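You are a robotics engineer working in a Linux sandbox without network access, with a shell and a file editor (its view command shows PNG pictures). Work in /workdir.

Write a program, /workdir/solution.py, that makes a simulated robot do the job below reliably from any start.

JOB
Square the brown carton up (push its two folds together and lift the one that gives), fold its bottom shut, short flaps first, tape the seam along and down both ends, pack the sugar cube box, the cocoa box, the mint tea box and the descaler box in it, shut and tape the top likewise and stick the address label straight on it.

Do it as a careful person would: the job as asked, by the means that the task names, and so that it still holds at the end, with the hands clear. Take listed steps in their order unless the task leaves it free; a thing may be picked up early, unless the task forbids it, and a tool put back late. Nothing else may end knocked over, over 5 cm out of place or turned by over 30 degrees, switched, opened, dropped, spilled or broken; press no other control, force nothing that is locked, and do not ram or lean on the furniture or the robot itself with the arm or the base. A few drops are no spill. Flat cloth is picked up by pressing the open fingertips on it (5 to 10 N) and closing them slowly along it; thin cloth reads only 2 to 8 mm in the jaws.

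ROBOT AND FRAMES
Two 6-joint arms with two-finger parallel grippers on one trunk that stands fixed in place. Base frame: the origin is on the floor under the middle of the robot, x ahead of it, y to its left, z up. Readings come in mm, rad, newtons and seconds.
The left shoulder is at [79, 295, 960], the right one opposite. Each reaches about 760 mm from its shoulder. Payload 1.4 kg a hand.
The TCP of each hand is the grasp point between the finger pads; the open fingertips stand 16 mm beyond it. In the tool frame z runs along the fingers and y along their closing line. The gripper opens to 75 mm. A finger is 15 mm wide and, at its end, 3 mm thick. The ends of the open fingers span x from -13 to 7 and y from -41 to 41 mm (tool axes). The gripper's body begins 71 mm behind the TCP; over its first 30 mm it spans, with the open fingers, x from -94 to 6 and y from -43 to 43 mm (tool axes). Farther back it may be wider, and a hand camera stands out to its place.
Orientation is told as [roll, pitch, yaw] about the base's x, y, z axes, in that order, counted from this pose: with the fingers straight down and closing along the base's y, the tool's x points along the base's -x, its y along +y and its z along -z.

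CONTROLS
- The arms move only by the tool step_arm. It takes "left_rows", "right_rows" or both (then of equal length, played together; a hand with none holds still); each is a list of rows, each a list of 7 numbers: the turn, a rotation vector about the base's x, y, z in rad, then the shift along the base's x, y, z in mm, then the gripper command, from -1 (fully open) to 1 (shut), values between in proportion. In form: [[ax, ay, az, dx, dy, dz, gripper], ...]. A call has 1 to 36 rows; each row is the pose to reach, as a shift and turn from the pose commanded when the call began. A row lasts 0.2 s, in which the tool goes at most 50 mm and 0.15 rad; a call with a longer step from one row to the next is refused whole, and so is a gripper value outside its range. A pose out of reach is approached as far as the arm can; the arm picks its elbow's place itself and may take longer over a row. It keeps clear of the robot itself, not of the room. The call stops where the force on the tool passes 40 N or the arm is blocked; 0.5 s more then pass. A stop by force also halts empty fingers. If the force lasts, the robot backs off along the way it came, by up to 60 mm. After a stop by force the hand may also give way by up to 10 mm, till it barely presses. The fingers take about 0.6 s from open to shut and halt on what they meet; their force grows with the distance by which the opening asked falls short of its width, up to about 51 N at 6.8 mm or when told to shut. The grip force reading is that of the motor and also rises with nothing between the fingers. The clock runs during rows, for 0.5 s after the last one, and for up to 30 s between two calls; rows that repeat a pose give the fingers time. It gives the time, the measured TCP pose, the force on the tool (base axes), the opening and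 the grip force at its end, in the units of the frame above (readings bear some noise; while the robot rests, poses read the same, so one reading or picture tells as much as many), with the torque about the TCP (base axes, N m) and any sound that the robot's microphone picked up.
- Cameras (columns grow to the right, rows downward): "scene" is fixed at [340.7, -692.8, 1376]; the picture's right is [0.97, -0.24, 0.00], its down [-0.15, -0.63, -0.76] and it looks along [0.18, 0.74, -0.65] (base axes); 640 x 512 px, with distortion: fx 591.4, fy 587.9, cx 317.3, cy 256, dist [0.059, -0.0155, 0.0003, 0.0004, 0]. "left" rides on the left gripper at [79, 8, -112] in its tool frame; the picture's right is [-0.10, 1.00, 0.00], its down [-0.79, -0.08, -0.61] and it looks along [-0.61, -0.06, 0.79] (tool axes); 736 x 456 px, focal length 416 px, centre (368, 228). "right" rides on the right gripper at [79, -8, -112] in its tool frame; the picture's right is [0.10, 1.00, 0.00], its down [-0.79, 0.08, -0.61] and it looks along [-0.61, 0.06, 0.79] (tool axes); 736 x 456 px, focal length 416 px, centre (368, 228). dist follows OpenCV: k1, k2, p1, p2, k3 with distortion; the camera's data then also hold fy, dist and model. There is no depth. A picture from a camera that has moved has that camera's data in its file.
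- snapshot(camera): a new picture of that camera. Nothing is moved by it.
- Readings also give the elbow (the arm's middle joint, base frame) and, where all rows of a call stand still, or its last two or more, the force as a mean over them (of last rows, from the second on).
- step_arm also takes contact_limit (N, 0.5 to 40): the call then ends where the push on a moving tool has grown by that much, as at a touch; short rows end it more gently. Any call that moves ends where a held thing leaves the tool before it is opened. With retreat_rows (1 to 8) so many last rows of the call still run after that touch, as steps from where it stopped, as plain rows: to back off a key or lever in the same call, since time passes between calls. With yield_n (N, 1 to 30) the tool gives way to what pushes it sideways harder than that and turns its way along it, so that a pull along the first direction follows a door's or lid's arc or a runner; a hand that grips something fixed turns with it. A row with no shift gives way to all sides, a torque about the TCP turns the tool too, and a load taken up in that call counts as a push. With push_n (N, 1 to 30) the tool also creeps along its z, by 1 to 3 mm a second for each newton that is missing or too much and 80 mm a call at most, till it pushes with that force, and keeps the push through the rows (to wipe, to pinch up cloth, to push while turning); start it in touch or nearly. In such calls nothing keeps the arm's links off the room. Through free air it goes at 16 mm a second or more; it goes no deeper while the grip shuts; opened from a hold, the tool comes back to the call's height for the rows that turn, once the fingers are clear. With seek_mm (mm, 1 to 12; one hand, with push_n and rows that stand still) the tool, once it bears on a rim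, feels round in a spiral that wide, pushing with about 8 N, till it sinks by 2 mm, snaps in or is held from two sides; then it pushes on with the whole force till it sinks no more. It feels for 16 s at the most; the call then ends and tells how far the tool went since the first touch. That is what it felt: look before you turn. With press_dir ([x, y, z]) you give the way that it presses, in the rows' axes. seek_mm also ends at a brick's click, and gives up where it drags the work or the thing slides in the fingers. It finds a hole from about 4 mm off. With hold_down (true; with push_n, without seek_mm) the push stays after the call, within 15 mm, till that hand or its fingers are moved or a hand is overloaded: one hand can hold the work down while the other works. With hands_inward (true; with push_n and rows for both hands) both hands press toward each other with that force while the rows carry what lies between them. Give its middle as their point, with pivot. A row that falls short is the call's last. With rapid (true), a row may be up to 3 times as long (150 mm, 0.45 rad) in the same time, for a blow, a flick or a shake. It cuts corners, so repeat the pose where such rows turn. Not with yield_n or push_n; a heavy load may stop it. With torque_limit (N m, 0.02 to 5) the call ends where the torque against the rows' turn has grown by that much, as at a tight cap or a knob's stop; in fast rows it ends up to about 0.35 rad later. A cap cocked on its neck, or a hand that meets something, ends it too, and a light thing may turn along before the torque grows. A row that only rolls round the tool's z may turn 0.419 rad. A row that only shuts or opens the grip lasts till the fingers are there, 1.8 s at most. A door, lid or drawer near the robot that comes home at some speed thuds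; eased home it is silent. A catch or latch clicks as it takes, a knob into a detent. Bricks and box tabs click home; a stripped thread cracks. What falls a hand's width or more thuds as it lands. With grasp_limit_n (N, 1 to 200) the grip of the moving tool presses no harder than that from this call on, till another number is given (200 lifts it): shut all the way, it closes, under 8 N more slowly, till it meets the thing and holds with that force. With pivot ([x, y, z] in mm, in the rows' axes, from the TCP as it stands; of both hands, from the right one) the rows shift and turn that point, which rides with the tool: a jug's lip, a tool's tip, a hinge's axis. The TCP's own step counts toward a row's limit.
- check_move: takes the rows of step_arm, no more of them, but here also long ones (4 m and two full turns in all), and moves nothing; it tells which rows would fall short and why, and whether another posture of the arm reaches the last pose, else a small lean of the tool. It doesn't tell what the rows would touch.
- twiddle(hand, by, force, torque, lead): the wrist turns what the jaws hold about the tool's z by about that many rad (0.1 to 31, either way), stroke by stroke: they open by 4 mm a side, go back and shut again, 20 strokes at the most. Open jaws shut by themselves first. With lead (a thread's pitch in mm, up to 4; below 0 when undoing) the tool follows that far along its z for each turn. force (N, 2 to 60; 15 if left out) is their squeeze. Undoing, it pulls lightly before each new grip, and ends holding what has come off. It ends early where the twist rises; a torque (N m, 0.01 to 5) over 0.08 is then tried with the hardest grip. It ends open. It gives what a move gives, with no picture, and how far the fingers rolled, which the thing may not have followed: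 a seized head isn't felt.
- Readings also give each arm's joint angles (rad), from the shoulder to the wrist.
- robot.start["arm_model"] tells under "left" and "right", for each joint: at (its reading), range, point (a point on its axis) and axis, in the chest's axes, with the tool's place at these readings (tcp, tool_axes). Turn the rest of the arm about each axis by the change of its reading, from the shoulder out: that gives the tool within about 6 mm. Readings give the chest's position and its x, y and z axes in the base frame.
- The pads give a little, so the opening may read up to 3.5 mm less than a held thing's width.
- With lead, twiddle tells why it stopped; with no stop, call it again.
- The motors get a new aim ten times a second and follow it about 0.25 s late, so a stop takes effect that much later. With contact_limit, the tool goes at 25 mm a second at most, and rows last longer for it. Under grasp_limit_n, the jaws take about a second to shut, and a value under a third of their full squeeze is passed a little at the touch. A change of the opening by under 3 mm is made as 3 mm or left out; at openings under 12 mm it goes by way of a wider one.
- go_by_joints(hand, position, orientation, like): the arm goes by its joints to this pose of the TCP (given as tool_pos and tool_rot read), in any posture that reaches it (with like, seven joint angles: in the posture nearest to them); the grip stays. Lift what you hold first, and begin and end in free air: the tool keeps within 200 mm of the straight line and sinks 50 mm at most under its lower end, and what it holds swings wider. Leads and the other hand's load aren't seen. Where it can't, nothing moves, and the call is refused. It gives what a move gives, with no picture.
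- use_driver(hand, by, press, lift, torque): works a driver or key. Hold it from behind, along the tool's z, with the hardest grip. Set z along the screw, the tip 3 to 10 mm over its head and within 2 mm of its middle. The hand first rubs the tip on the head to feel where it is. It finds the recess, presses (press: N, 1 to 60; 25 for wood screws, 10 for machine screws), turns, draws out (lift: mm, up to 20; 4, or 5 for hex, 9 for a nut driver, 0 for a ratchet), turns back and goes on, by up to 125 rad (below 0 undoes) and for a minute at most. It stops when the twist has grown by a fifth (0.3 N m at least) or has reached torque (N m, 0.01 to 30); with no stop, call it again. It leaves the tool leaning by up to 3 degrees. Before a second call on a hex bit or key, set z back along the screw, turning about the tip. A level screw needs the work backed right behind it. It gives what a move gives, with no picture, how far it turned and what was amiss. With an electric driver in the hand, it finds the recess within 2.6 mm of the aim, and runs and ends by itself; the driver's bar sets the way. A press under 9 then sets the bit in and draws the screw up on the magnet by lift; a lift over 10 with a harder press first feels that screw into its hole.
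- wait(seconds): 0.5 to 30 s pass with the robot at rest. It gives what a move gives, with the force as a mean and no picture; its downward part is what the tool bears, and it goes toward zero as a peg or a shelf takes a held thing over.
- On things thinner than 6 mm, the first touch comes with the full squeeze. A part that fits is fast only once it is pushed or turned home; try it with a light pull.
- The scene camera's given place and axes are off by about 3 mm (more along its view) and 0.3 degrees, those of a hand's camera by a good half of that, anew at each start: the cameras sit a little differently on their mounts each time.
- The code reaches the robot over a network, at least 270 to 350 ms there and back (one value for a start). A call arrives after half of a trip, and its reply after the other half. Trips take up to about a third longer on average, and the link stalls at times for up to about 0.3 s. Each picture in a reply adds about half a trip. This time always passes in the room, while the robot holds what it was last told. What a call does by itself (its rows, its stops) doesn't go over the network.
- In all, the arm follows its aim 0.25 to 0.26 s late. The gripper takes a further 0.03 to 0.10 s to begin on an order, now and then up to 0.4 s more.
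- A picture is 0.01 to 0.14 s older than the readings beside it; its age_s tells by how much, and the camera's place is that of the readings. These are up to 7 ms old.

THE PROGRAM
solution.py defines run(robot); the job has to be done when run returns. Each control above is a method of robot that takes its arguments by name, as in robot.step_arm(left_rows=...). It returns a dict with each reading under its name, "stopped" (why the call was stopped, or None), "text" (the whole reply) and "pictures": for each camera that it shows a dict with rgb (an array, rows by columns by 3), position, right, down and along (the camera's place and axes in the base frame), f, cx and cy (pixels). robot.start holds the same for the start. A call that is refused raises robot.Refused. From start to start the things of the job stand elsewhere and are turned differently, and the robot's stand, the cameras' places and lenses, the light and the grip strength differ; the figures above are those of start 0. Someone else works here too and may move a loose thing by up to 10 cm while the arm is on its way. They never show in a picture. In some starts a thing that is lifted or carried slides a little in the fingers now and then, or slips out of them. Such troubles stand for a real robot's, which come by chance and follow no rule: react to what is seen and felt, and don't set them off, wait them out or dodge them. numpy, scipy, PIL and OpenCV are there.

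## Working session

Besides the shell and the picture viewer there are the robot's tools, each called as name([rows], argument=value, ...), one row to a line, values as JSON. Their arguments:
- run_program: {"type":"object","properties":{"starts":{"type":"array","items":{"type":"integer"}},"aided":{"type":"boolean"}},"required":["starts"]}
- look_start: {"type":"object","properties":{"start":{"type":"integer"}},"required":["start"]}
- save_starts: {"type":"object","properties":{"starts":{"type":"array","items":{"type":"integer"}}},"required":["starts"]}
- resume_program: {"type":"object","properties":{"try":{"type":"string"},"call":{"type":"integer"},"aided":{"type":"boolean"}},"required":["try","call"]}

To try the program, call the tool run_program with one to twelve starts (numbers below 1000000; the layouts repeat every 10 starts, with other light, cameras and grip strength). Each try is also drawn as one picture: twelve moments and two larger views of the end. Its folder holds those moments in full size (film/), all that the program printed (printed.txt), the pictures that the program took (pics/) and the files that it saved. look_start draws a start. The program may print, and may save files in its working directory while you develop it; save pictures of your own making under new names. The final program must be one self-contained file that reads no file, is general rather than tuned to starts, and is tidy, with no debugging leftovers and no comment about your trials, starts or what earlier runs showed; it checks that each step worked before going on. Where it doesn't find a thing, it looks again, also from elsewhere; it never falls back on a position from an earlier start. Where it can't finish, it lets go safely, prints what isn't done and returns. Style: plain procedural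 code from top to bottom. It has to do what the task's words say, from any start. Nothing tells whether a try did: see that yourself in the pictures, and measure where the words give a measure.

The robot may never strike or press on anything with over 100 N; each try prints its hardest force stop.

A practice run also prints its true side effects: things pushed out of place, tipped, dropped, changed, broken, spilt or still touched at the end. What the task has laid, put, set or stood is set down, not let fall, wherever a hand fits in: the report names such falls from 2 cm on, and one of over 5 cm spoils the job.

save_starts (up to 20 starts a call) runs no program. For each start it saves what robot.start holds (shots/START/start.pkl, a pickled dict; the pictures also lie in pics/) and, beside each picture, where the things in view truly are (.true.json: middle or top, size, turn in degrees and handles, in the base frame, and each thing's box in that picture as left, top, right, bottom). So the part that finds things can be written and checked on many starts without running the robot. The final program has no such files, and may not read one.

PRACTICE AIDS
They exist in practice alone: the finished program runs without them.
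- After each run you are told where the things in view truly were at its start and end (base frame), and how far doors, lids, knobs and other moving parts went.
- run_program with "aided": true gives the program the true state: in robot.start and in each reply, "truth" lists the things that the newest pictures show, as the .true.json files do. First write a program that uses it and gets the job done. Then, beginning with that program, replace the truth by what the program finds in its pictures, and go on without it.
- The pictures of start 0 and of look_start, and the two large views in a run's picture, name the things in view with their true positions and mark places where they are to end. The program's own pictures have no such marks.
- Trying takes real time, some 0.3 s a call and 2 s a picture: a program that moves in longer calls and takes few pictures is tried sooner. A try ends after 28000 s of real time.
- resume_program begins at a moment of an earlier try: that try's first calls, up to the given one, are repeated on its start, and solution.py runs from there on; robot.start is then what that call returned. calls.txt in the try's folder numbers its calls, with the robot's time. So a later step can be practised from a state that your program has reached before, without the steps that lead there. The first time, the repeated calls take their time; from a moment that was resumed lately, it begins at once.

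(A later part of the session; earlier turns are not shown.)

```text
truly, parts that move: brown carton back bottom flap turns from 90 (shut) to 0 (open) degrees: 0 at the start, -2.3 to 90.6 on the way, 90 at the end; brown carton front bottom flap turns from 90 (shut) to 0 (open) degrees: 0 at the start, -1.9 to 90.6 on the way, 90 at the end; brown carton left bottom flap turns from 90 (shut) to 0 (open) degrees: 0 at the start, 0 to 164.4 on the way, 89.7 at the end; brown carton right bottom flap turns from 90 (shut) to 0 (open) degrees: -0 at the start, -0 to 166.2 on the way, 89.7 at the end; brown carton back wall turns from 90 (shut) to 0 (open) degrees: 178 at the start, 45 to 178 on the way, 90.7 at the end; brown carton left wall turns from 90 (shut) to 0 (open) degrees: 2 at the start, 2 to 135 on the way, 89.3 at the end; brown carton right wall turns from 90 (shut) to 0 (open) degrees: 2 at the start, 2 to 135 on the way, 89.3 at the end; brown carton back top flap turns from 90 (shut) to 0 (open) degrees: 0 at the start, -1.2 to 90.3 on the way, 90.1 at the end
Could not tape the seam: the tape gun has slid in the fingers.
Could not tape the seam: a pose is out of reach of the right arm.

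start 125: the program ran to its end; ended at 1888 s after 698 calls; force stops 0; side effects: none; picture: runs/180_start125/film.png
truly, at the start (base frame, mm): brown carton middle [508.0, -119.0, 752.0], turned -74.0 degrees; sugar cube box middle [424.0, 153.0, 768.0], turned 20.0 degrees; brown carton inside top [465.0, -131.0, 828.0], turned -74.0 degrees; cocoa box middle [412.0, 259.0, 770.0], turned -13.0 degrees; mint tea box middle [537.0, 156.0, 770.0], turned -15.0 degrees; descaler box middle [534.0, 264.0, 765.0], turned -2.0 degrees; address label middle [668.0, 182.0, 825.0], turned -69.0 degrees; brown carton left bottom flap middle [418.0, -113.0, 758.0], turned to 0.0 degrees (shut 90.0, open 0.0); brown carton front bottom flap middle [423.0, -143.0, 752.0], turned to 0.0 degrees (shut 90.0, open 0.0); brown carton left wall middle [500.0, -90.0, 758.0], turned to 2.0 degrees (shut 90.0, open 0.0); brown carton back bottom flap middle [464.0, -287.0, 761.0], turned to 0.0 degrees (shut 90.0, open 0.0); brown carton right bottom flap middle [477.0, -315.0, 754.0], turned to -0.0 degrees (shut 90.0, open 0.0); brown carton left top flap middle [582.0, -66.0, 758.0], turned to 0.0 degrees (shut 90.0, open 0.0); brown carton back wall middle [550.0, -263.0, 761.0], turned to 178.0 degrees (shut 90.0, open 0.0); brown carton front top flap middle [594.0, -94.0, 752.0], turned to 0.0 degrees (shut 90.0, open 0.0); brown carton right wall middle [558.0, -292.0, 754.0], turned to 2.0 degrees (shut 90.0, open 0.0)
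truly, at the end (base frame, mm): brown carton middle [541.0, -16.0, 802.0], turned -22.0 degrees; address label middle [504.0, -122.0, 856.0], turned -112.0 degrees; teal t-shirt middle [487.0, 493.0, 799.0], its own corners (two of the hem, then the upper outer ends) [[495.0, 399.0, 758.0], [470.0, 503.0, 757.0], [611.0, 412.0, 767.0], [428.0, 425.0, 756.0]], the middle of its top edge [519.0, 601.0, 759.0], 12% lying open; kit crate middle [510.0, 501.0, 792.0], turned 0.0 degrees; red tape gun middle [494.0, -462.0, 779.0], turned 3.0 degrees
truly, parts that move: brown carton left bottom flap turns from 90 (shut) to 0 (open) degrees: 0 at the start, 0 to 160.4 on the way, 89.7 at the end; brown carton front bottom flap turns from 90 (shut) to 0 (open) degrees: 0 at the start, -0.7 to 90.7 on the way, 90 at the end; brown carton left wall turns from 90 (shut) to 0 (open) degrees: 2 at the start, 2 to 135 on the way, 89.1 at the end; brown carton back bottom flap turns from 90 (shut) to 0 (open) degrees: 0 at the start, 0 to 90.9 on the way, 90 at the end; brown carton right bottom flap turns from 90 (shut) to 0 (open) degrees: -0 at the start, -0 to 165.7 on the way, 89.7 at the end; brown carton left top flap turns from 90 (shut) to 0 (open) degrees: 0 at the start, -113.1 to 132.1 on the way, 89.8 at the end; brown carton back wall turns from 90 (shut) to 0 (open) degrees: 178 at the start, 45 to 178 on the way, 90.9 at the end; brown carton front top flap turns from 90 (shut) to 0 (open) degrees: 0 at the start, -0.2 to 90.3 on the way, 90.1 at the end
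solution.py:1458: UserWarning: Optimal rotation is not uniquely or poorly defined for the given sets of vectors.
  A=P[idx]; B=np.array([t[keys[i]]['centre'] for i in idx]); R,_=Rotation.align_vectors(B-B.mean(0),A-A.mean(0))
Could not stick the label on: the carton is not where it was.

start 126: the program ran to its end; ended at 2065 s after 770 calls; force stops 0; side effects: none; picture: runs/180_start126/film.png
truly, at the start (base frame, mm): brown carton middle [404.0, -16.0, 752.0], turned -71.0 degrees; sugar cube box middle [374.0, 192.0, 768.0], turned -26.0 degrees; brown carton inside top [362.0, -31.0, 828.0], turned -71.0 degrees; cocoa box middle [349.0, 291.0, 770.0], turned 20.0 degrees; mint tea box middle [482.0, 179.0, 770.0], turned -5.0 degrees; descaler box middle [480.0, 288.0, 765.0], turned -7.0 degrees; address label middle [618.0, 214.0, 825.0], turned -84.0 degrees; brown carton left bottom flap middle [314.0, -16.0, 758.0], turned to 0.0 degrees (shut 90.0, open 0.0); brown carton front bottom flap middle [320.0, -46.0, 752.0], turned to 0.0 degrees (shut 90.0, open 0.0); brown carton left wall middle [394.0, 12.0, 758.0], turned to 2.0 degrees (shut 90.0, open 0.0); brown carton back bottom flap middle [370.0, -187.0, 761.0], turned to 0.0 degrees (shut 90.0, open 0.0); teal t-shirt middle [438.0, 542.0, 799.0], its own corners (two of the hem, then the upper outer ends) [[445.0, 450.0, 758.0], [420.0, 553.0, 757.0], [562.0, 462.0, 767.0], [378.0, 475.0, 756.0]], the middle of its top edge [469.0, 651.0, 759.0], 12% lying open; brown carton right bottom flap middle [384.0, -214.0, 754.0], turned to -0.0 degrees (shut 90.0, open 0.0); brown carton back wall middle [454.0, -157.0, 761.0], turned to 178.0 degrees (shut 90.0,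 open 0.0); brown carton left top flap middle [474.0, 41.0, 758.0], turned to 0.0 degrees (shut 90.0, open 0.0); brown carton front top flap middle [488.0, 13.0, 752.0], turned to 0.0 degrees (shut 90.0, open 0.0)
truly, at the end (base frame, mm): address label middle [496.0, -149.0, 855.0], turned -125.0 degrees; teal t-shirt middle [438.0, 542.0, 799.0], its own corners (two of the hem, then the upper outer ends) [[445.0, 450.0, 758.0], [420.0, 553.0, 757.0], [562.0, 462.0, 767.0], [378.0, 475.0, 756.0]], the middle of its top edge [469.0, 651.0, 759.0], 12% lying open; kit crate middle [460.0, 551.0, 792.0], turned 0.0 degrees
truly, parts that move: brown carton left bottom flap turns from 90 (shut) to 0 (open) degrees: 0 at the start, 0 to 164.9 on the way, 89.7 at the end; brown carton front bottom flap turns from 90 (shut) to 0 (open) degrees: 0 at the start, -0.4 to 90.6 on the way, 89.9 at the end; brown carton left wall turns from 90 (shut) to 0 (open) degrees: 2 at the start, 2 to 135 on the way, 89.3 at the end; brown carton back bottom flap turns from 90 (shut) to 0 (open) degrees: 0 at the start, 0 to 90.6 on the way, 90 at the end; brown carton right bottom flap turns from 90 (shut) to 0 (open) degrees: -0 at the start, -0 to 165.1 on the way, 89.7 at the end; brown carton back wall turns from 90 (shut) to 0 (open) degrees: 178 at the start, 45 to 178 on the way, 90.7 at the end; brown carton left top flap turns from 90 (shut) to 0 (open) degrees: 0 at the start, -112.9 to 132.1 on the way, 89.8 at the end; brown carton front top flap turns from 90 (shut) to 0 (open) degrees: 0 at the start, -0.5 to 90.3 on the way, 90.1 at the end

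start 127: the program ran to its end; ended at 1994 s after 745 calls; force stops 0; side effects: none; picture: runs/180_start127/film.png
truly, at the start (base frame, mm): brown carton middle [528.0, -33.0, 752.0], turned -98.0 degrees; sugar cube box middle [405.0, 127.0, 768.0], turned 2.0 degrees; brown carton inside top [484.0, -27.0, 828.0], turned -98.0 degrees; cocoa box middle [400.0, 220.0, 770.0], turned -14.0 degrees; mint tea box middle [521.0, 132.0, 770.0], turned -21.0 degrees; descaler box middle [527.0, 240.0, 765.0], turned 16.0 degrees; address label middle [688.0, 152.0, 825.0], turned -100.0 degrees; brown carton back bottom flap middle [419.0, -169.0, 761.0], turned to 0.0 degrees (shut 90.0, open 0.0); brown carton front bottom flap middle [440.0, -20.0, 752.0], turned to 0.0 degrees (shut 90.0, open 0.0); brown carton right bottom flap middle [418.0, -199.0, 754.0], turned to -0.0 degrees (shut 90.0, open 0.0); brown carton left bottom flap middle [448.0, 9.0, 758.0], turned to 0.0 degrees (shut 90.0, open 0.0); teal t-shirt middle [488.0, 492.0, 799.0], its own corners (two of the hem, then the upper outer ends) [[495.0, 400.0, 758.0], [470.0, 503.0, 757.0], [611.0, 412.0, 767.0], [428.0, 425.0, 756.0]], the middle of its top edge [519.0, 601.0, 759.0], 12% lying open; brown carton back wall middle [506.0, -181.0, 761.0], turned to 178.0 degrees (shut 90.0, open 0.0); brown carton right wall middle [502.0, -211.0, 754.0], turned to 2.0 degrees (shut 90.0, open 0.0); kit crate middle [510.0, 501.0, 792.0], turned 0.0 degrees; brown carton left wall middle [532.0, -3.0, 758.0], turned to 2.0 degrees (shut 90.0, open 0.0)
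truly, at the end (base frame, mm): brown carton middle [572.0, -26.0, 802.0], turned -40.0 degrees; address label middle [501.0, -109.0, 856.0], turned -130.0 degrees; teal t-shirt middle [488.0, 492.0, 799.0], its own corners (two of the hem, then the upper outer ends) [[495.0, 400.0, 758.0], [470.0, 503.0, 757.0], [611.0, 412.0, 767.0], [428.0, 425.0, 756.0]], the middle of its top edge [519.0, 601.0, 759.0], 12% lying open; kit crate middle [510.0, 501.0, 792.0], turned 0.0 degrees; red tape gun middle [523.0, -433.0, 779.0], turned 10.0 degrees
truly, parts that move: brown carton back bottom flap turns from 90 (shut) to 0 (open) degrees: 0 at the start, -1.5 to 90.6 on the way, 90 at the end; brown carton front bottom flap turns from 90 (shut) to 0 (open) degrees: 0 at the start, -1 to 90.6 on the way, 90 at the end; brown carton right bottom flap turns from 90 (shut) to 0 (open) degrees: -0 at the start, -0 to 164 on the way, 89.7 at the end; brown carton left bottom flap turns from 90 (shut) to 0 (open) degrees: 0 at the start, 0 to 164.4 on the way, 89.7 at the end; brown carton back wall turns from 90 (shut) to 0 (open) degrees: 178 at the start, 45 to 178 on the way, 90.8 at the end; brown carton right wall turns from 90 (shut) to 0 (open) degrees: 2 at the start, 2 to 135 on the way, 89.2 at the end; brown carton left wall turns from 90 (shut) to 0 (open) degrees: 2 at the start, 2 to 135 on the way, 89.2 at the end; brown carton back top flap turns from 90 (shut) to 0 (open) degrees: 0 at the start, -0.4 to 90.3 on the way, 89.9 at the end
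Could not tape the seam: a move was cut short (stopped in row 7 (right hand): the held thing left the tool; the commanded pose is now the measured one).

start 129: the program ran to its end; ended at 1645 s after 627 calls; force stops 0; side effects: none; picture: runs/180_start129/film.png
truly, at the start (base frame, mm): brown carton middle [457.0, -44.0, 752.0], turned -97.0 degrees; sugar cube box middle [348.0, 178.0, 768.0], turned -21.0 degrees; brown carton inside top [412.0, -38.0, 828.0], turned -97.0 degrees; cocoa box middle [351.0, 279.0, 770.0], turned 5.0 degrees; mint tea box middle [507.0, 197.0, 770.0], turned -14.0 degrees; descaler box middle [509.0, 302.0, 765.0], turned 36.0 degrees; address label middle [631.0, 237.0, 825.0], turned -85.0 degrees; brown carton front bottom flap middle [368.0, -32.0, 752.0], turned to 0.0 degrees (shut 90.0, open 0.0); brown carton left bottom flap middle [376.0, -3.0, 758.0], turned to 0.0 degrees (shut 90.0, open 0.0); brown carton back bottom flap middle [349.0, -181.0, 761.0], turned to 0.0 degrees (shut 90.0, open 0.0); brown carton right bottom flap middle [349.0, -211.0, 754.0], turned to -0.0 degrees (shut 90.0, open 0.0); brown carton left wall middle [460.0, -14.0, 758.0], turned to 2.0 degrees (shut 90.0, open 0.0); brown carton back wall middle [437.0, -192.0, 761.0], turned to 178.0 degrees (shut 90.0, open 0.0); teal t-shirt middle [437.0, 543.0, 799.0], its own corners (two of the hem, then the upper outer ends) [[445.0, 450.0, 758.0], [419.0, 553.0, 757.0], [561.0, 462.0, 767.0], [378.0, 475.0, 756.0]], the middle of its top edge [469.0, 651.0, 759.0], 12% lying open; brown carton right wall middle [433.0, -222.0, 754.0], turned to 2.0 degrees (shut 90.0, open 0.0); kit crate middle [460.0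, 551.0, 792.0], turned 0.0 degrees
truly, at the end (base frame, mm): brown carton middle [550.0, -42.0, 802.0], turned -38.0 degrees; address label middle [483.0, -133.0, 855.0], turned -127.0 degrees; teal t-shirt middle [437.0, 543.0, 799.0], its own corners (two of the hem, then the upper outer ends) [[445.0, 450.0, 758.0], [419.0, 553.0, 757.0], [561.0, 462.0, 767.0], [378.0, 475.0, 756.0]], the middle of its top edge [469.0, 651.0, 759.0], 12% lying open; kit crate middle [460.0, 551.0, 792.0], turned 0.0 degrees; red tape gun middle [450.0, -399.0, 779.0], turned -3.0 degrees
truly, parts that move: brown carton front bottom flap turns from 90 (shut) to 0 (open) degrees: 0 at the start, -0.4 to 90.6 on the way, 90 at the end; brown carton left bottom flap turns from 90 (shut) to 0 (open) degrees: 0 at the start, 0 to 164.4 on the way, 89.7 at the end; brown carton back bottom flap turns from 90 (shut) to 0 (open) degrees: 0 at the start, 0 to 90.6 on the way, 90 at the end; brown carton right bottom flap turns from 90 (shut) to 0 (open) degrees: -0 at the start, -0 to 165 on the way, 89.7 at the end; brown carton left wall turns from 90 (shut) to 0 (open) degrees: 2 at the start, 2 to 135 on the way, 89.2 at the end; brown carton back wall turns from 90 (shut) to 0 (open) degrees: 178 at the start, 45 to 178 on the way, 90.8 at the end; brown carton right wall turns from 90 (shut) to 0 (open) degrees: 2 at the start, 2 to 135 on the way, 89.2 at the end; brown carton back top flap turns from 90 (shut) to 0 (open) degrees: 0 at the start, -0.7 to 90.3 on the way, 90 at the end

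start 130: the program ran to its end; ended at 1859 s after 670 calls; force stops 0; side effects: none; picture: runs/180_start130/film.png
truly, at the start (base frame, mm): sugar cube box middle [401.0, 209.0, 768.0], turned -18.0 degrees; brown carton inside top [461.0, -46.0, 828.0], turned -106.0 degrees; cocoa box middle [410.0, 299.0, 770.0], turned -9.0 degrees; mint tea box middle [548.0, 166.0, 770.0], turned -7.0 degrees; descaler box middle [545.0, 283.0, 765.0], turned -19.0 degrees; address label middle [659.0, 215.0, 825.0], turned -108.0 degrees; brown carton back bottom flap middle [376.0, -177.0, 761.0], turned to 0.0 degrees (shut 90.0, open 0.0); brown carton front bottom flap middle [418.0, -33.0, 752.0], turned to 0.0 degrees (shut 90.0, open 0.0); brown carton left bottom flap middle [431.0, -6.0, 758.0], turned to 0.0 degrees (shut 90.0, open 0.0); brown carton right bottom flap middle [372.0, -207.0, 754.0], turned to -0.0 degrees (shut 90.0, open 0.0); brown carton back wall middle [462.0, -202.0, 761.0], turned to 178.0 degrees (shut 90.0, open 0.0); brown carton left wall middle [512.0, -29.0, 758.0], turned to 2.0 degrees (shut 90.0, open 0.0); brown carton right wall middle [453.0, -231.0, 754.0], turned to 2.0 degrees (shut 90.0, open 0.0); teal t-shirt middle [488.0, 542.0, 799.0], its own corners (two of the hem, then the upper outer ends) [[495.0, 450.0, 758.0], [470.0, 553.0, 757.0], [612.0, 462.0, 767.0], [428.0, 475.0, 756.0]], the middle of its top edge [519.0, 651.0, 759.0], 12% lying open; brown carton back top flap middle [547.0, -227.0, 761.0], turned to 0.0 degrees (shut 90.0, open 0.0); brown carton left top flap middle [594.0, -53.0, 758.0], turned to 0.0 degrees (shut 90.0, open 0.0)
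truly, at the end (base frame, mm): brown carton middle [547.0, -42.0, 802.0], turned -38.0 degrees; address label middle [478.0, -134.0, 855.0], turned -128.0 degrees; teal t-shirt middle [488.0, 542.0, 799.0], its own corners (two of the hem, then the upper outer ends) [[495.0, 450.0, 758.0], [470.0, 553.0, 757.0], [612.0, 462.0, 767.0], [428.0, 475.0, 756.0]], the middle of its top edge [519.0, 651.0, 759.0], 12% lying open; kit crate middle [510.0, 551.0, 792.0], turned 0.0 degrees; red tape gun middle [504.0, -406.0, 779.0], turned -6.0 degrees; brown carton back wall middle [454.0, -164.0, 802.0], turned to 90.8 degrees (shut 90.0, open 0.0)
truly, parts that move: brown carton back bottom flap turns from 90 (shut) to 0 (open) degrees: 0 at the start, 0 to 90.6 on the way, 90 at the end; brown carton front bottom flap turns from 90 (shut) to 0 (open) degrees: 0 at the start, -0.2 to 90.5 on the way, 90 at the end; brown carton left bottom flap turns from 90 (shut) to 0 (open) degrees: 0 at the start, 0 to 161.3 on the way, 89.7 at the end; brown carton right bottom flap turns from 90 (shut) to 0 (open) degrees: -0 at the start, -0 to 165 on the way, 89.7 at the end; brown carton back wall turns from 90 (shut) to 0 (open) degrees: 178 at the start, 45 to 178 on the way, 90.8 at the end; brown carton left wall turns from 90 (shut) to 0 (open) degrees: 2 at the start, 2 to 135 on the way, 89.2 at the end; brown carton right wall turns from 90 (shut) to 0 (open) degrees: 2 at the start, 2 to 135 on the way, 89.2 at the end; brown carton back top flap turns from 90 (shut) to 0 (open) degrees: 0 at the start, -1.6 to 90.3 on the way, 90 at the end
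Could not fold the short top flaps: a short flap has not stayed down.

start 131: the program ran to its end; ended at 1806 s after 677 calls; force stops 0; side effects: none; picture: runs/180_start131/film.png
truly, at the start (base frame, mm): sugar cube box middle [404.0, 217.0, 768.0], turned -25.0 degrees; brown carton inside top [485.0, 19.0, 828.0], turned -111.0 degrees; cocoa box middle [395.0, 318.0, 770.0], turned 11.0 degrees; mint tea box middle [541.0, 225.0, 770.0], turned 28.0 degrees; descaler box middle [549.0, 333.0, 765.0], turned -4.0 degrees; address label middle [646.0, 282.0, 825.0], turned -89.0 degrees; brown carton back bottom flap middle [390.0, -106.0, 761.0], turned to 0.0 degrees (shut 90.0, open 0.0); brown carton right bottom flap middle [383.0, -135.0, 754.0], turned to -0.0 degrees (shut 90.0, open 0.0); brown carton front bottom flap middle [443.0, 34.0, 752.0], turned to 0.0 degrees (shut 90.0, open 0.0); brown carton left bottom flap middle [458.0, 61.0, 758.0], turned to 0.0 degrees (shut 90.0, open 0.0); brown carton back wall middle [473.0, -137.0, 761.0], turned to 178.0 degrees (shut 90.0, open 0.0); brown carton right wall middle [463.0, -166.0, 754.0], turned to 2.0 degrees (shut 90.0, open 0.0); brown carton left wall middle [537.0, 31.0, 758.0], turned to 2.0 degrees (shut 90.0, open 0.0); brown carton back top flap middle [556.0, -169.0, 761.0], turned to 0.0 degrees (shut 90.0, open 0.0); brown carton right top flap middle [542.0, -196.0, 754.0], turned to -0.0 degrees (shut 90.0, open 0.0); brown carton front top flap middle [610.0, -29.0, 752.0], turned to 0.0 degrees (shut 90.0, open 0.0)
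truly, at the end (base frame, mm): brown carton middle [567.0, -40.0, 802.0], turned -40.0 degrees; address label middle [499.0, -126.0, 855.0], turned -128.0 degrees; teal t-shirt middle [488.0, 592.0, 799.0], its own corners (two of the hem, then the upper outer ends) [[495.0, 500.0, 758.0], [470.0, 603.0, 757.0], [612.0, 512.0, 767.0], [428.0, 525.0, 756.0]], the middle of its top edge [519.0, 701.0, 759.0], 12% lying open; kit crate middle [510.0, 601.0, 792.0], turned 0.0 degrees; red tape gun middle [488.0, -334.0, 779.0], turned -5.0 degrees
truly, parts that move: brown carton back bottom flap turns from 90 (shut) to 0 (open) degrees: 0 at the start, 0 to 90.5 on the way, 90 at the end; brown carton right bottom flap turns from 90 (shut) to 0 (open) degrees: -0 at the start, -0 to 162.1 on the way, 89.7 at the end; brown carton front bottom flap turns from 90 (shut) to 0 (open) degrees: 0 at the start, -0.1 to 90.6 on the way, 90 at the end; brown carton left bottom flap turns from 90 (shut) to 0 (open) degrees: 0 at the start, 0 to 164.8 on the way, 89.7 at the end; brown carton back wall turns from 90 (shut) to 0 (open) degrees: 178 at the start, 45 to 178 on the way, 90.7 at the end; brown carton right wall turns from 90 (shut) to 0 (open) degrees: 2 at the start, 2 to 135 on the way, 89.3 at the end; brown carton left wall turns from 90 (shut) to 0 (open) degrees: 2 at the start, 2 to 135 on the way, 89.3 at the end; brown carton back top flap turns from 90 (shut) to 0 (open) degrees: 0 at the start, -0.7 to 90.3 on the way, 90 at the end

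start 134: the program ran to its end; ended at 1893 s after 672 calls; force stops 0; side effects: none; picture: runs/180_start134/film.png
truly, at the start (base frame, mm): brown carton middle [405.0, -56.0, 752.0], turned -90.0 degrees; sugar cube box middle [310.0, 144.0, 768.0], turned 0.0 degrees; brown carton inside top [360.0, -56.0, 828.0], turned -90.0 degrees; cocoa box middle [310.0, 244.0, 770.0], turned 0.0 degrees; mint tea box middle [435.0, 144.0, 770.0], turned 0.0 degrees; descaler box middle [435.0, 244.0, 765.0], turned 0.0 degrees; address label middle [564.0, 169.0, 825.0], turned -90.0 degrees; brown carton left bottom flap middle [320.0, -26.0, 758.0], turned to 0.0 degrees (shut 90.0, open 0.0); brown carton front bottom flap middle [316.0, -56.0, 752.0], turned to 0.0 degrees (shut 90.0, open 0.0); brown carton back bottom flap middle [316.0, -206.0, 761.0], turned to 0.0 degrees (shut 90.0, open 0.0); brown carton left wall middle [405.0, -26.0, 758.0], turned to 2.0 degrees (shut 90.0, open 0.0); label feeder middle [590.0, 169.0, 787.0], turned -90.0 degrees; brown carton right bottom flap middle [320.0, -236.0, 754.0], turned to -0.0 degrees (shut 90.0, open 0.0); brown carton back wall middle [405.0, -206.0, 761.0], turned to 178.0 degrees (shut 90.0, open 0.0); brown carton right wall middle [405.0, -236.0, 754.0], turned to 2.0 degrees (shut 90.0, open 0.0); teal t-shirt middle [387.0, 493.0, 799.0], its own corners (two of the hem, then the upper outer ends) [[395.0, 400.0, 758.0], [369.0, 503.0, 757.0], [511.0, 412.0, 767.0], [328.0, 425.0, 756.0]], the middle of its top edge [419.0, 601.0, 759.0], 12% lying open
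truly, at the end (base frame, mm): brown carton middle [545.0, -64.0, 802.0], turned -41.0 degrees; address label middle [471.0, -148.0, 856.0], turned -131.0 degrees; teal t-shirt middle [387.0, 493.0, 799.0], its own corners (two of the hem, then the upper outer ends) [[395.0, 400.0, 758.0], [369.0, 503.0, 757.0], [511.0, 412.0, 767.0], [328.0, 425.0, 756.0]], the middle of its top edge [419.0, 601.0, 759.0], 12% lying open; kit crate middle [410.0, 501.0, 792.0], turned 0.0 degrees; red tape gun middle [436.0, -433.0, 779.0], turned 0.0 degrees
truly, parts that move: brown carton left bottom flap turns from 90 (shut) to 0 (open) degrees: 0 at the start, 0 to 164.1 on the way, 89.7 at the end; brown carton front bottom flap turns from 90 (shut) to 0 (open) degrees: 0 at the start, -2.9 to 90.6 on the way, 90 at the end; brown carton back bottom flap turns from 90 (shut) to 0 (open) degrees: 0 at the start, -3.7 to 90.6 on the way, 90 at the end; brown carton left wall turns from 90 (shut) to 0 (open) degrees: 2 at the start, 2 to 135 on the way, 89.3 at the end; brown carton right bottom flap turns from 90 (shut) to 0 (open) degrees: -0 at the start, -0 to 164.7 on the way, 89.7 at the end; brown carton back wall turns from 90 (shut) to 0 (open) degrees: 178 at the start, 45 to 178 on the way, 90.7 at the end; brown carton right wall turns from 90 (shut) to 0 (open) degrees: 2 at the start, 2 to 135 on the way, 89.3 at the end; brown carton back top flap turns from 90 (shut) to 0 (open) degrees: 0 at the start, -1.3 to 90.3 on the way, 90.1 at the end

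start 138: the program ran to its end; ended at 2209 s after 831 calls; force stops 2, the hardest at 40 N; side effects: none; picture: runs/180_start138/film.png
truly, at the start (base frame, mm): brown carton middle [417.0, -5.0, 752.0], turned -76.0 degrees; sugar cube box middle [326.0, 263.0, 768.0], turned -11.0 degrees; brown carton inside top [374.0, -16.0, 828.0], turned -76.0 degrees; cocoa box middle [288.0, 351.0, 770.0], turned 13.0 degrees; mint tea box middle [460.0, 238.0, 770.0], turned 13.0 degrees; descaler box middle [415.0, 369.0, 765.0], turned -14.0 degrees; address label middle [554.0, 250.0, 825.0], turned -87.0 degrees; brown carton left bottom flap middle [327.0, 3.0, 758.0], turned to 0.0 degrees (shut 90.0, open 0.0); brown carton front bottom flap middle [331.0, -27.0, 752.0], turned to 0.0 degrees (shut 90.0, open 0.0); brown carton left wall middle [410.0, 24.0, 758.0], turned to 2.0 degrees (shut 90.0, open 0.0); brown carton back bottom flap middle [368.0, -172.0, 761.0], turned to 0.0 degrees (shut 90.0, open 0.0); brown carton right bottom flap middle [379.0, -200.0, 754.0], turned to -0.0 degrees (shut 90.0, open 0.0); brown carton back wall middle [454.0, -150.0, 761.0], turned to 178.0 degrees (shut 90.0, open 0.0); teal t-shirt middle [388.0, 592.0, 799.0], its own corners (two of the hem, then the upper outer ends) [[395.0, 500.0, 758.0], [370.0, 603.0, 757.0], [512.0, 512.0, 767.0], [328.0, 525.0, 756.0]], the middle of its top edge [419.0, 701.0, 759.0], 12% lying open; label feeder middle [580.0, 251.0, 787.0], turned -87.0 degrees; brown carton left top flap middle [492.0, 45.0, 758.0], turned to 0.0 degrees (shut 90.0, open 0.0)
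truly, at the end (base frame, mm): brown carton middle [567.0, -23.0, 802.0], turned -33.0 degrees; address label middle [507.0, -119.0, 856.0], turned -123.0 degrees; teal t-shirt middle [388.0, 592.0, 799.0], its own corners (two of the hem, then the upper outer ends) [[395.0, 500.0, 758.0], [370.0, 603.0, 757.0], [512.0, 512.0, 767.0], [328.0, 525.0, 756.0]], the middle of its top edge [419.0, 701.0, 759.0], 12% lying open; kit crate middle [410.0, 601.0, 792.0], turned 0.0 degrees; red tape gun middle [433.0, -355.0, 779.0], turned -2.0 degrees
truly, parts that move: brown carton left bottom flap turns from 90 (shut) to 0 (open) degrees: 0 at the start, 0 to 165.3 on the way, 89.7 at the end; brown carton front bottom flap turns from 90 (shut) to 0 (open) degrees: 0 at the start, -1.1 to 90.6 on the way, 90 at the end; brown carton left wall turns from 90 (shut) to 0 (open) degrees: 2 at the start, 2 to 135 on the way, 89.2 at the end; brown carton back bottom flap turns from 90 (shut) to 0 (open) degrees: 0 at the start, 0 to 90.6 on the way, 90 at the end; brown carton right bottom flap turns from 90 (shut) to 0 (open) degrees: -0 at the start, -0 to 165.1 on the way, 89.7 at the end; brown carton back wall turns from 90 (shut) to 0 (open) degrees: 178 at the start, 45 to 178 on the way, 90.8 at the end; brown carton left top flap turns from 90 (shut) to 0 (open) degrees: 0 at the start, -123.4 to 132.1 on the way, 89.7 at the end; brown carton right wall turns from 90 (shut) to 0 (open) degrees: 2 at the start, 2 to 135 on the way, 89.2 at the end
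Could not tape the seam: the tape does not go down the far end.
Could not tape the seam: the tape gun has slid in the fingers.
Could not tape the seam: the tape gun has slid in the fingers.
```

```bash
cd /workdir; cat brief.sh; sh brief.sh 200 | cut -c1-220 | head -70
```

```text
# the log without calls and plain ratings
D=${2:-$(ls -dt runs/*/ | head -1)}; echo $D
grep -v -e '^#.*; $' -e 'best of rated 1.00' -e '^SAVED' -e '^  locate' -e '^  adjust' -e 'lack 0$' -e '^  errors' $D/dbg.txt | tr -s ' ' | cut -c1-${1:-200}
runs/180_start138/
== 0 calibrate 0s 18:40:32
 carton ['scene'] [-37.5 27.7] [14.6 -0.5] seen 1.00 agree 0.93 doubt 0.2 cover 76654
 views 12
 views 12
 carton ['scene'] [-0.1 0.4] [ 0.1 -5.7] seen 1.00 agree 0.99 doubt 0.2 cover 78999
== 1 find the things 12s 18:42:11
 carton ['scene'] [-0.1 0.4] [ 0.1 -5.7] seen 1.00 agree 0.99 doubt 0.2 cover 78911
 SEE carton [440. -76. 755.] 104 sk 2 [0 0 0 0 0 0 0 0]
 SEE leaflet [683. -93. 750.] 7
 SEE tape gun [ 579. -407. 779.] -1 err [5.4 2. 0. ] 0.0
 SEE label [557. 250. 825.] 4 err [ 3. -0.6 0. ] 0.6
 SEE sugar cube box [329. 261. 768.] -10 err [ 3.5 -0.9 0. ] 0.7
 SEE mint tea box [463. 237. 770.] 13 err [ 2.4 -2.1 0. ] -0.4
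 SEE descaler box [418. 367. 765.] -13 err [ 3.2 -1.6 0. ] 1.0
 SEE cocoa box [292. 348. 770.] 13 err [ 3.1 -3.9 0. ] -0.4
== 2 open the carton 16s 18:42:26
 best of rated 0.59 @47 square_place.<locals>.ratings
 best of rated -0.30 @4 fold_lean.<locals>.ratings
 best of rated -0.56 @4 fold_lean.<locals>.ratings
 best of rated -0.51 @4 fold_lean.<locals>.ratings
 best of rated -0.62 @4 fold_lean.<locals>.ratings
 best of rated -0.50 @4 fold_lean.<locals>.ratings
 best of rated -0.30 @4 fold_lean.<locals>.ratings
 best of rated -0.55 @4 fold_lean.<locals>.ratings
 best of rated -0.49 @4 fold_lean.<locals>.ratings
 best of rated -0.48 @4 fold_lean.<locals>.ratings
 best of rated -0.54 @4 fold_lean.<locals>.ratings
 best of rated -0.30 @4 fold_lean.<locals>.ratings
 best of rated -0.55 @4 fold_lean.<locals>.ratings
 best of rated -0.51 @4 fold_lean.<locals>.ratings
 best of rated -0.55 @4 fold_lean.<locals>.ratings
 best of rated -0.54 @4 fold_lean.<locals>.ratings
 best of rated -0.55 @4 fold_lean.<locals>.ratings
 best of rated -0.62 @4 fold_lean.<locals>.ratings
 best of rated -0.57 @4 fold_lean.<locals>.ratings
 best of rated 0.95 @6 fold_lean.<locals>.ratings
 best of rated -0.63 @4 fold_lean.<locals>.ratings
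 best of rated -0.19 @4 fold_lean.<locals>.ratings
 best of rated -0.52 @4 fold_lean.<locals>.ratings
 best of rated -0.56 @4 fold_lean.<locals>.ratings
 best of rated -0.56 @4 fold_lean.<locals>.ratings
 best of rated -0.51 @4 fold_lean.<locals>.ratings
 best of rated -0.46 @4 fold_lean.<locals>.ratings
 best of rated -0.48 @4 fold_lean.<locals>.ratings
 best of rated -0.54 @4 fold_lean.<locals>.ratings
 best of rated 0.95 @6 fold_lean.<locals>.ratings
 best of rated -0.64 @4 fold_lean.<locals>.ratings
 best of rated -0.59 @4 fold_lean.<locals>.ratings
 best of rated 0.81 @6 fold_lean.<locals>.ratings
 best of rated -0.40 @4 fold_lean.<locals>.ratings
 best of rated -0.61 @4 fold_lean.<locals>.ratings
 best of rated -0.22 @4 fold_lean.<locals>.ratings
 best of rated -0.53 @4 fold_lean.<locals>.ratings
 best of rated -0.47 @8 fold_lean.<locals>.ratings
 best of rated -0.54 @4 fold_lean.<locals>.ratings
 best of rated 0.98 @4 fold_lean.<locals>.ratings
 best of rated -0.30 @4 fold_lean.<locals>.ratings
 best of rated 0.20 @4 fold_lean.<locals>.ratings
 best of rated -0.48 @4 fold_lean.<locals>.ratings
 best of rated -0.51 @4 fold_lean.<locals>.ratings
 best of rated 0.27 @4 fold_lean.<locals>.ratings
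 best of rated -0.54 @4 fold_lean.<locals>.ratings
 best of rated -0.58 @4 fold_lean.<locals>.ratings
 best of rated -0.59 @4 fold_lean.<locals>.ratings
 best of rated -0.62 @4 fold_lean.<locals>.ratings
 best of rated -0.59 @4 fold_lean.<locals>.ratings
 best of rated -0.50 @4 fold_lean.<locals>.ratings
 best of rated 0.76 @4 fold_lean.<locals>.ratings
 best of rated -0.30 @4 fold_lean.<locals>.ratings
```

```bash
cd /workdir && for d in runs/180_*; do echo $d $(grep -c "^== " $d/dbg.txt) $(grep -c "== END" $d/dbg.txt) $(grep -c "== 24" $d/dbg.txt); grep -h "TROUBLE" $d/dbg.txt | cut -c1-230; done; grep -n "short" steps.py | head -20; sed -n '/^def fold_postures/,/^def roll_pose/p' steps.py
```

```text
runs/180_start120 26 1 1
TROUBLE a short flap has not stayed down [('fold_short', 1081)]
runs/180_start121 26 1 1
runs/180_start122 26 1 1
runs/180_start123 26 1 1
TROUBLE the tape gun has slid in the fingers [('tape', 1241), ('run_gun', 1207), ('sight_gun', 1178)]
TROUBLE a pose is out of reach of the right arm [('tape', 1241), ('take_gun', 1113), ('travel', 296)]
runs/180_start125 26 1 1
TROUBLE the carton is not where it was [('stick_label', 1346), ('confirm_carton', 625)]
runs/180_start126 26 1 1
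runs/180_start127 26 1 1
TROUBLE a move was cut short (stopped in row 7 (right hand): the held thing left the tool; the commanded pose is now the measured one) [('tape', 1241), ('run_gun', 1207), ('travel', 305)]
runs/180_start129 26 1 1
runs/180_start130 26 1 1
TROUBLE a short flap has not stayed down [('fold_short', 1081)]
runs/180_start131 26 1 1
runs/180_start134 26 1 1
runs/180_start138 26 1 1
TROUBLE the tape does not go down the far end [('tape', 1245)]
TROUBLE the tape gun has slid in the fingers [('tape', 1241), ('run_gun', 1207), ('sight_gun', 1178)]
TROUBLE the tape gun has slid in the fingers [('tape', 1241), ('run_gun', 1207), ('sight_gun', 1178)]
306:def short_flap_pose(h,M,R,angle,force=0.,off=0.,radius=60,face=1):
307:    """A shut hand on the outer (face 1) or inner (-1) face of an upper short flap that stands at this angle."""
312:    return short_flap_pose(h,M,R,-out,force,off,radius,-1)
313:# How far each short flap is bent outward; it springs back to six tenths of that.
326:    """Bend the short top flaps outward, out of the way of the hand that packs."""
336:    review(*G.outcomes); require(all(G.carton.flaps[flaps]<rest+0.35),'a short flap still stands up')
338:    """Heading and tilt of a hand at each of these angles of its short flap, clear of the long flaps."""
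348:                P=short_flap_pose(h,M,R,a,0,0,102 if a==keys[0] else 60); yield from fitness(h,0,[P],points)
349:                yield reachable(h,short_flap_pose(h,M,R,a,(max(4.5,2*a+0.3)-keys[0])*(a>=0))); yield hand_gaps(P,0,long).min()/9
353:def fold_short(farthest):
354:    """Press both short flaps in past level and hold them there, so that they stay down."""
359:        return short_flap_pose(h,M,facing(-SIDE[h]*heading,tilt),angle,*how)
366:    log('  short',[ap(inv(M)@here(h),TIP) for h in SIDE])
367:    require(all(ap(inv(M)@here(h),TIP)[2]<75+60*np.cos(farthest) for h in SIDE),'a short flap has not gone down'); wait(30)
370:    review(*G.outcomes); require(G.carton.flaps[flaps].min()>rad(55),'a short flap has not stayed down')
377:    """Roll a long flap down over the short ones; it springs back to about halfway."""
def fold_postures(h,M,keys):
    """Heading and tilt of a hand at each of these angles of its short flap, clear of the long flaps."""
    points=surroundings(); long=cloud(panels(G.carton)[4+upper_flaps(G.carton)[:2]],8); chosen=[]
    options=[np.array(posture) for posture in product(np.arange(0,2.35,0.1),np.arange(0.15,1.1,0.1))]
    # An upright finger meets the flap's edge with its slanted side, and so presses the empty carton onto the table.
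    first=[0.15,0.15,0.25,0.7] if on_flaps() else [0.9,1.05,1,0.9]
    for angle in keys[::-1]:
        usual=[1.3,np.interp(angle,[-1.5,0,0.3,0.7,1.2,2.3,2.65],first+[0.8,0.75,0.3])]; later=chosen[0] if chosen else(angle,np.array(usual))
        def ratings(posture):
            for t in(0,0.5):
                between=posture*(1-t)+later[1]*t if chosen else posture; a=angle*(1-t)+later[0]*t; R=facing(-SIDE[h]*between[0],between[1])
                P=short_flap_pose(h,M,R,a,0,0,102 if a==keys[0] else 60); yield from fitness(h,0,[P],points)
                yield reachable(h,short_flap_pose(h,M,R,a,(max(4.5,2*a+0.3)-keys[0])*(a>=0))); yield hand_gaps(P,0,long).min()/9
        chosen.insert(0,(angle,best(sorted(options,key=lambda posture: norm(posture-usual)+norm(posture-later[1])/2),ratings)))
    log('  postures',h,[p for _,p in chosen])
    return np.array([posture for _,posture in chosen]).T
def fold_short(farthest):
    """Press both short flaps in past level and hold them there, so that they stay down."""
    M=middle(); flaps=upper_flaps(G.carton)[2:]; splayed=dict(zip(SIDE,np.maximum(-G.carton.flaps[flaps],0))); rest=farthest*0.62
    keys={h:[-splayed[h]-0.33,0,0.3,0.7,1.4,farthest] for h in SIDE}; postures={h:fold_postures(h,M,keys[h]) for h in SIDE}; expect(folded(flaps,rest))
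    def at(h,angle,*how):
        heading,tilt=(np.interp(angle,keys[h],values) for values in postures[h])
        return short_flap_pose(h,M,facing(-SIDE[h]*heading,tilt),angle,*how)
    above={h:at(h,keys[h][0],0,0,102) for h in SIDE}; travel({'left':0,'right':0},**above); confirm_carton(); settle('left','right')
    move(10,**{h:[at(h,keys[h][0]*(1-t),2*t*splayed[h],0,max(80-66*t,58-3*G.tries)) for t in np.linspace(0,1,7)] for h in SIDE})
    # A flap that lags behind lets the finger slide toward its fold, where it has no lever; so the fingers lead.
    move(7,**{h:[at(h,rad(a),min(6.5,a/3+3*splayed[h]),-min(6,a/5),61) for a in range(0,61,10)] for h in SIDE})
    def pressing(h,a): return at(h,a,max(5.5,0.5+a*2+splayed[h]),np.interp(a,[1,1.7],[-6,0]),np.interp(a,[1.2,2,2.3,2.6],[60,55,55,60]))
    move(7,hold=2,**{h:[pressing(h,a) for a in np.linspace(rad(70),farthest,9)] for h in SIDE})
    log('  short',[ap(inv(M)@here(h),TIP) for h in SIDE])
    require(all(ap(inv(M)@here(h),TIP)[2]<75+60*np.cos(farthest) for h in SIDE),'a short flap has not gone down'); wait(30)
    move(10,**{h:[at(h,*stage) for stage in((farthest-0.26,3.5,0,55),(farthest-0.52,2,0,55),(rest,0,0,55),(rest,0,15,50))] for h in SIDE})
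    move(12,**{h:toward(h,G.aim[h],EZ*70+M[:3,1]*SIDE[h]*20) for h in SIDE})
    review(*G.outcomes); require(G.carton.flaps[flaps].min()>rad(55),'a short flap has not stayed down')
def roll_pose(M,side,angle,back=0.,force=0.):
```

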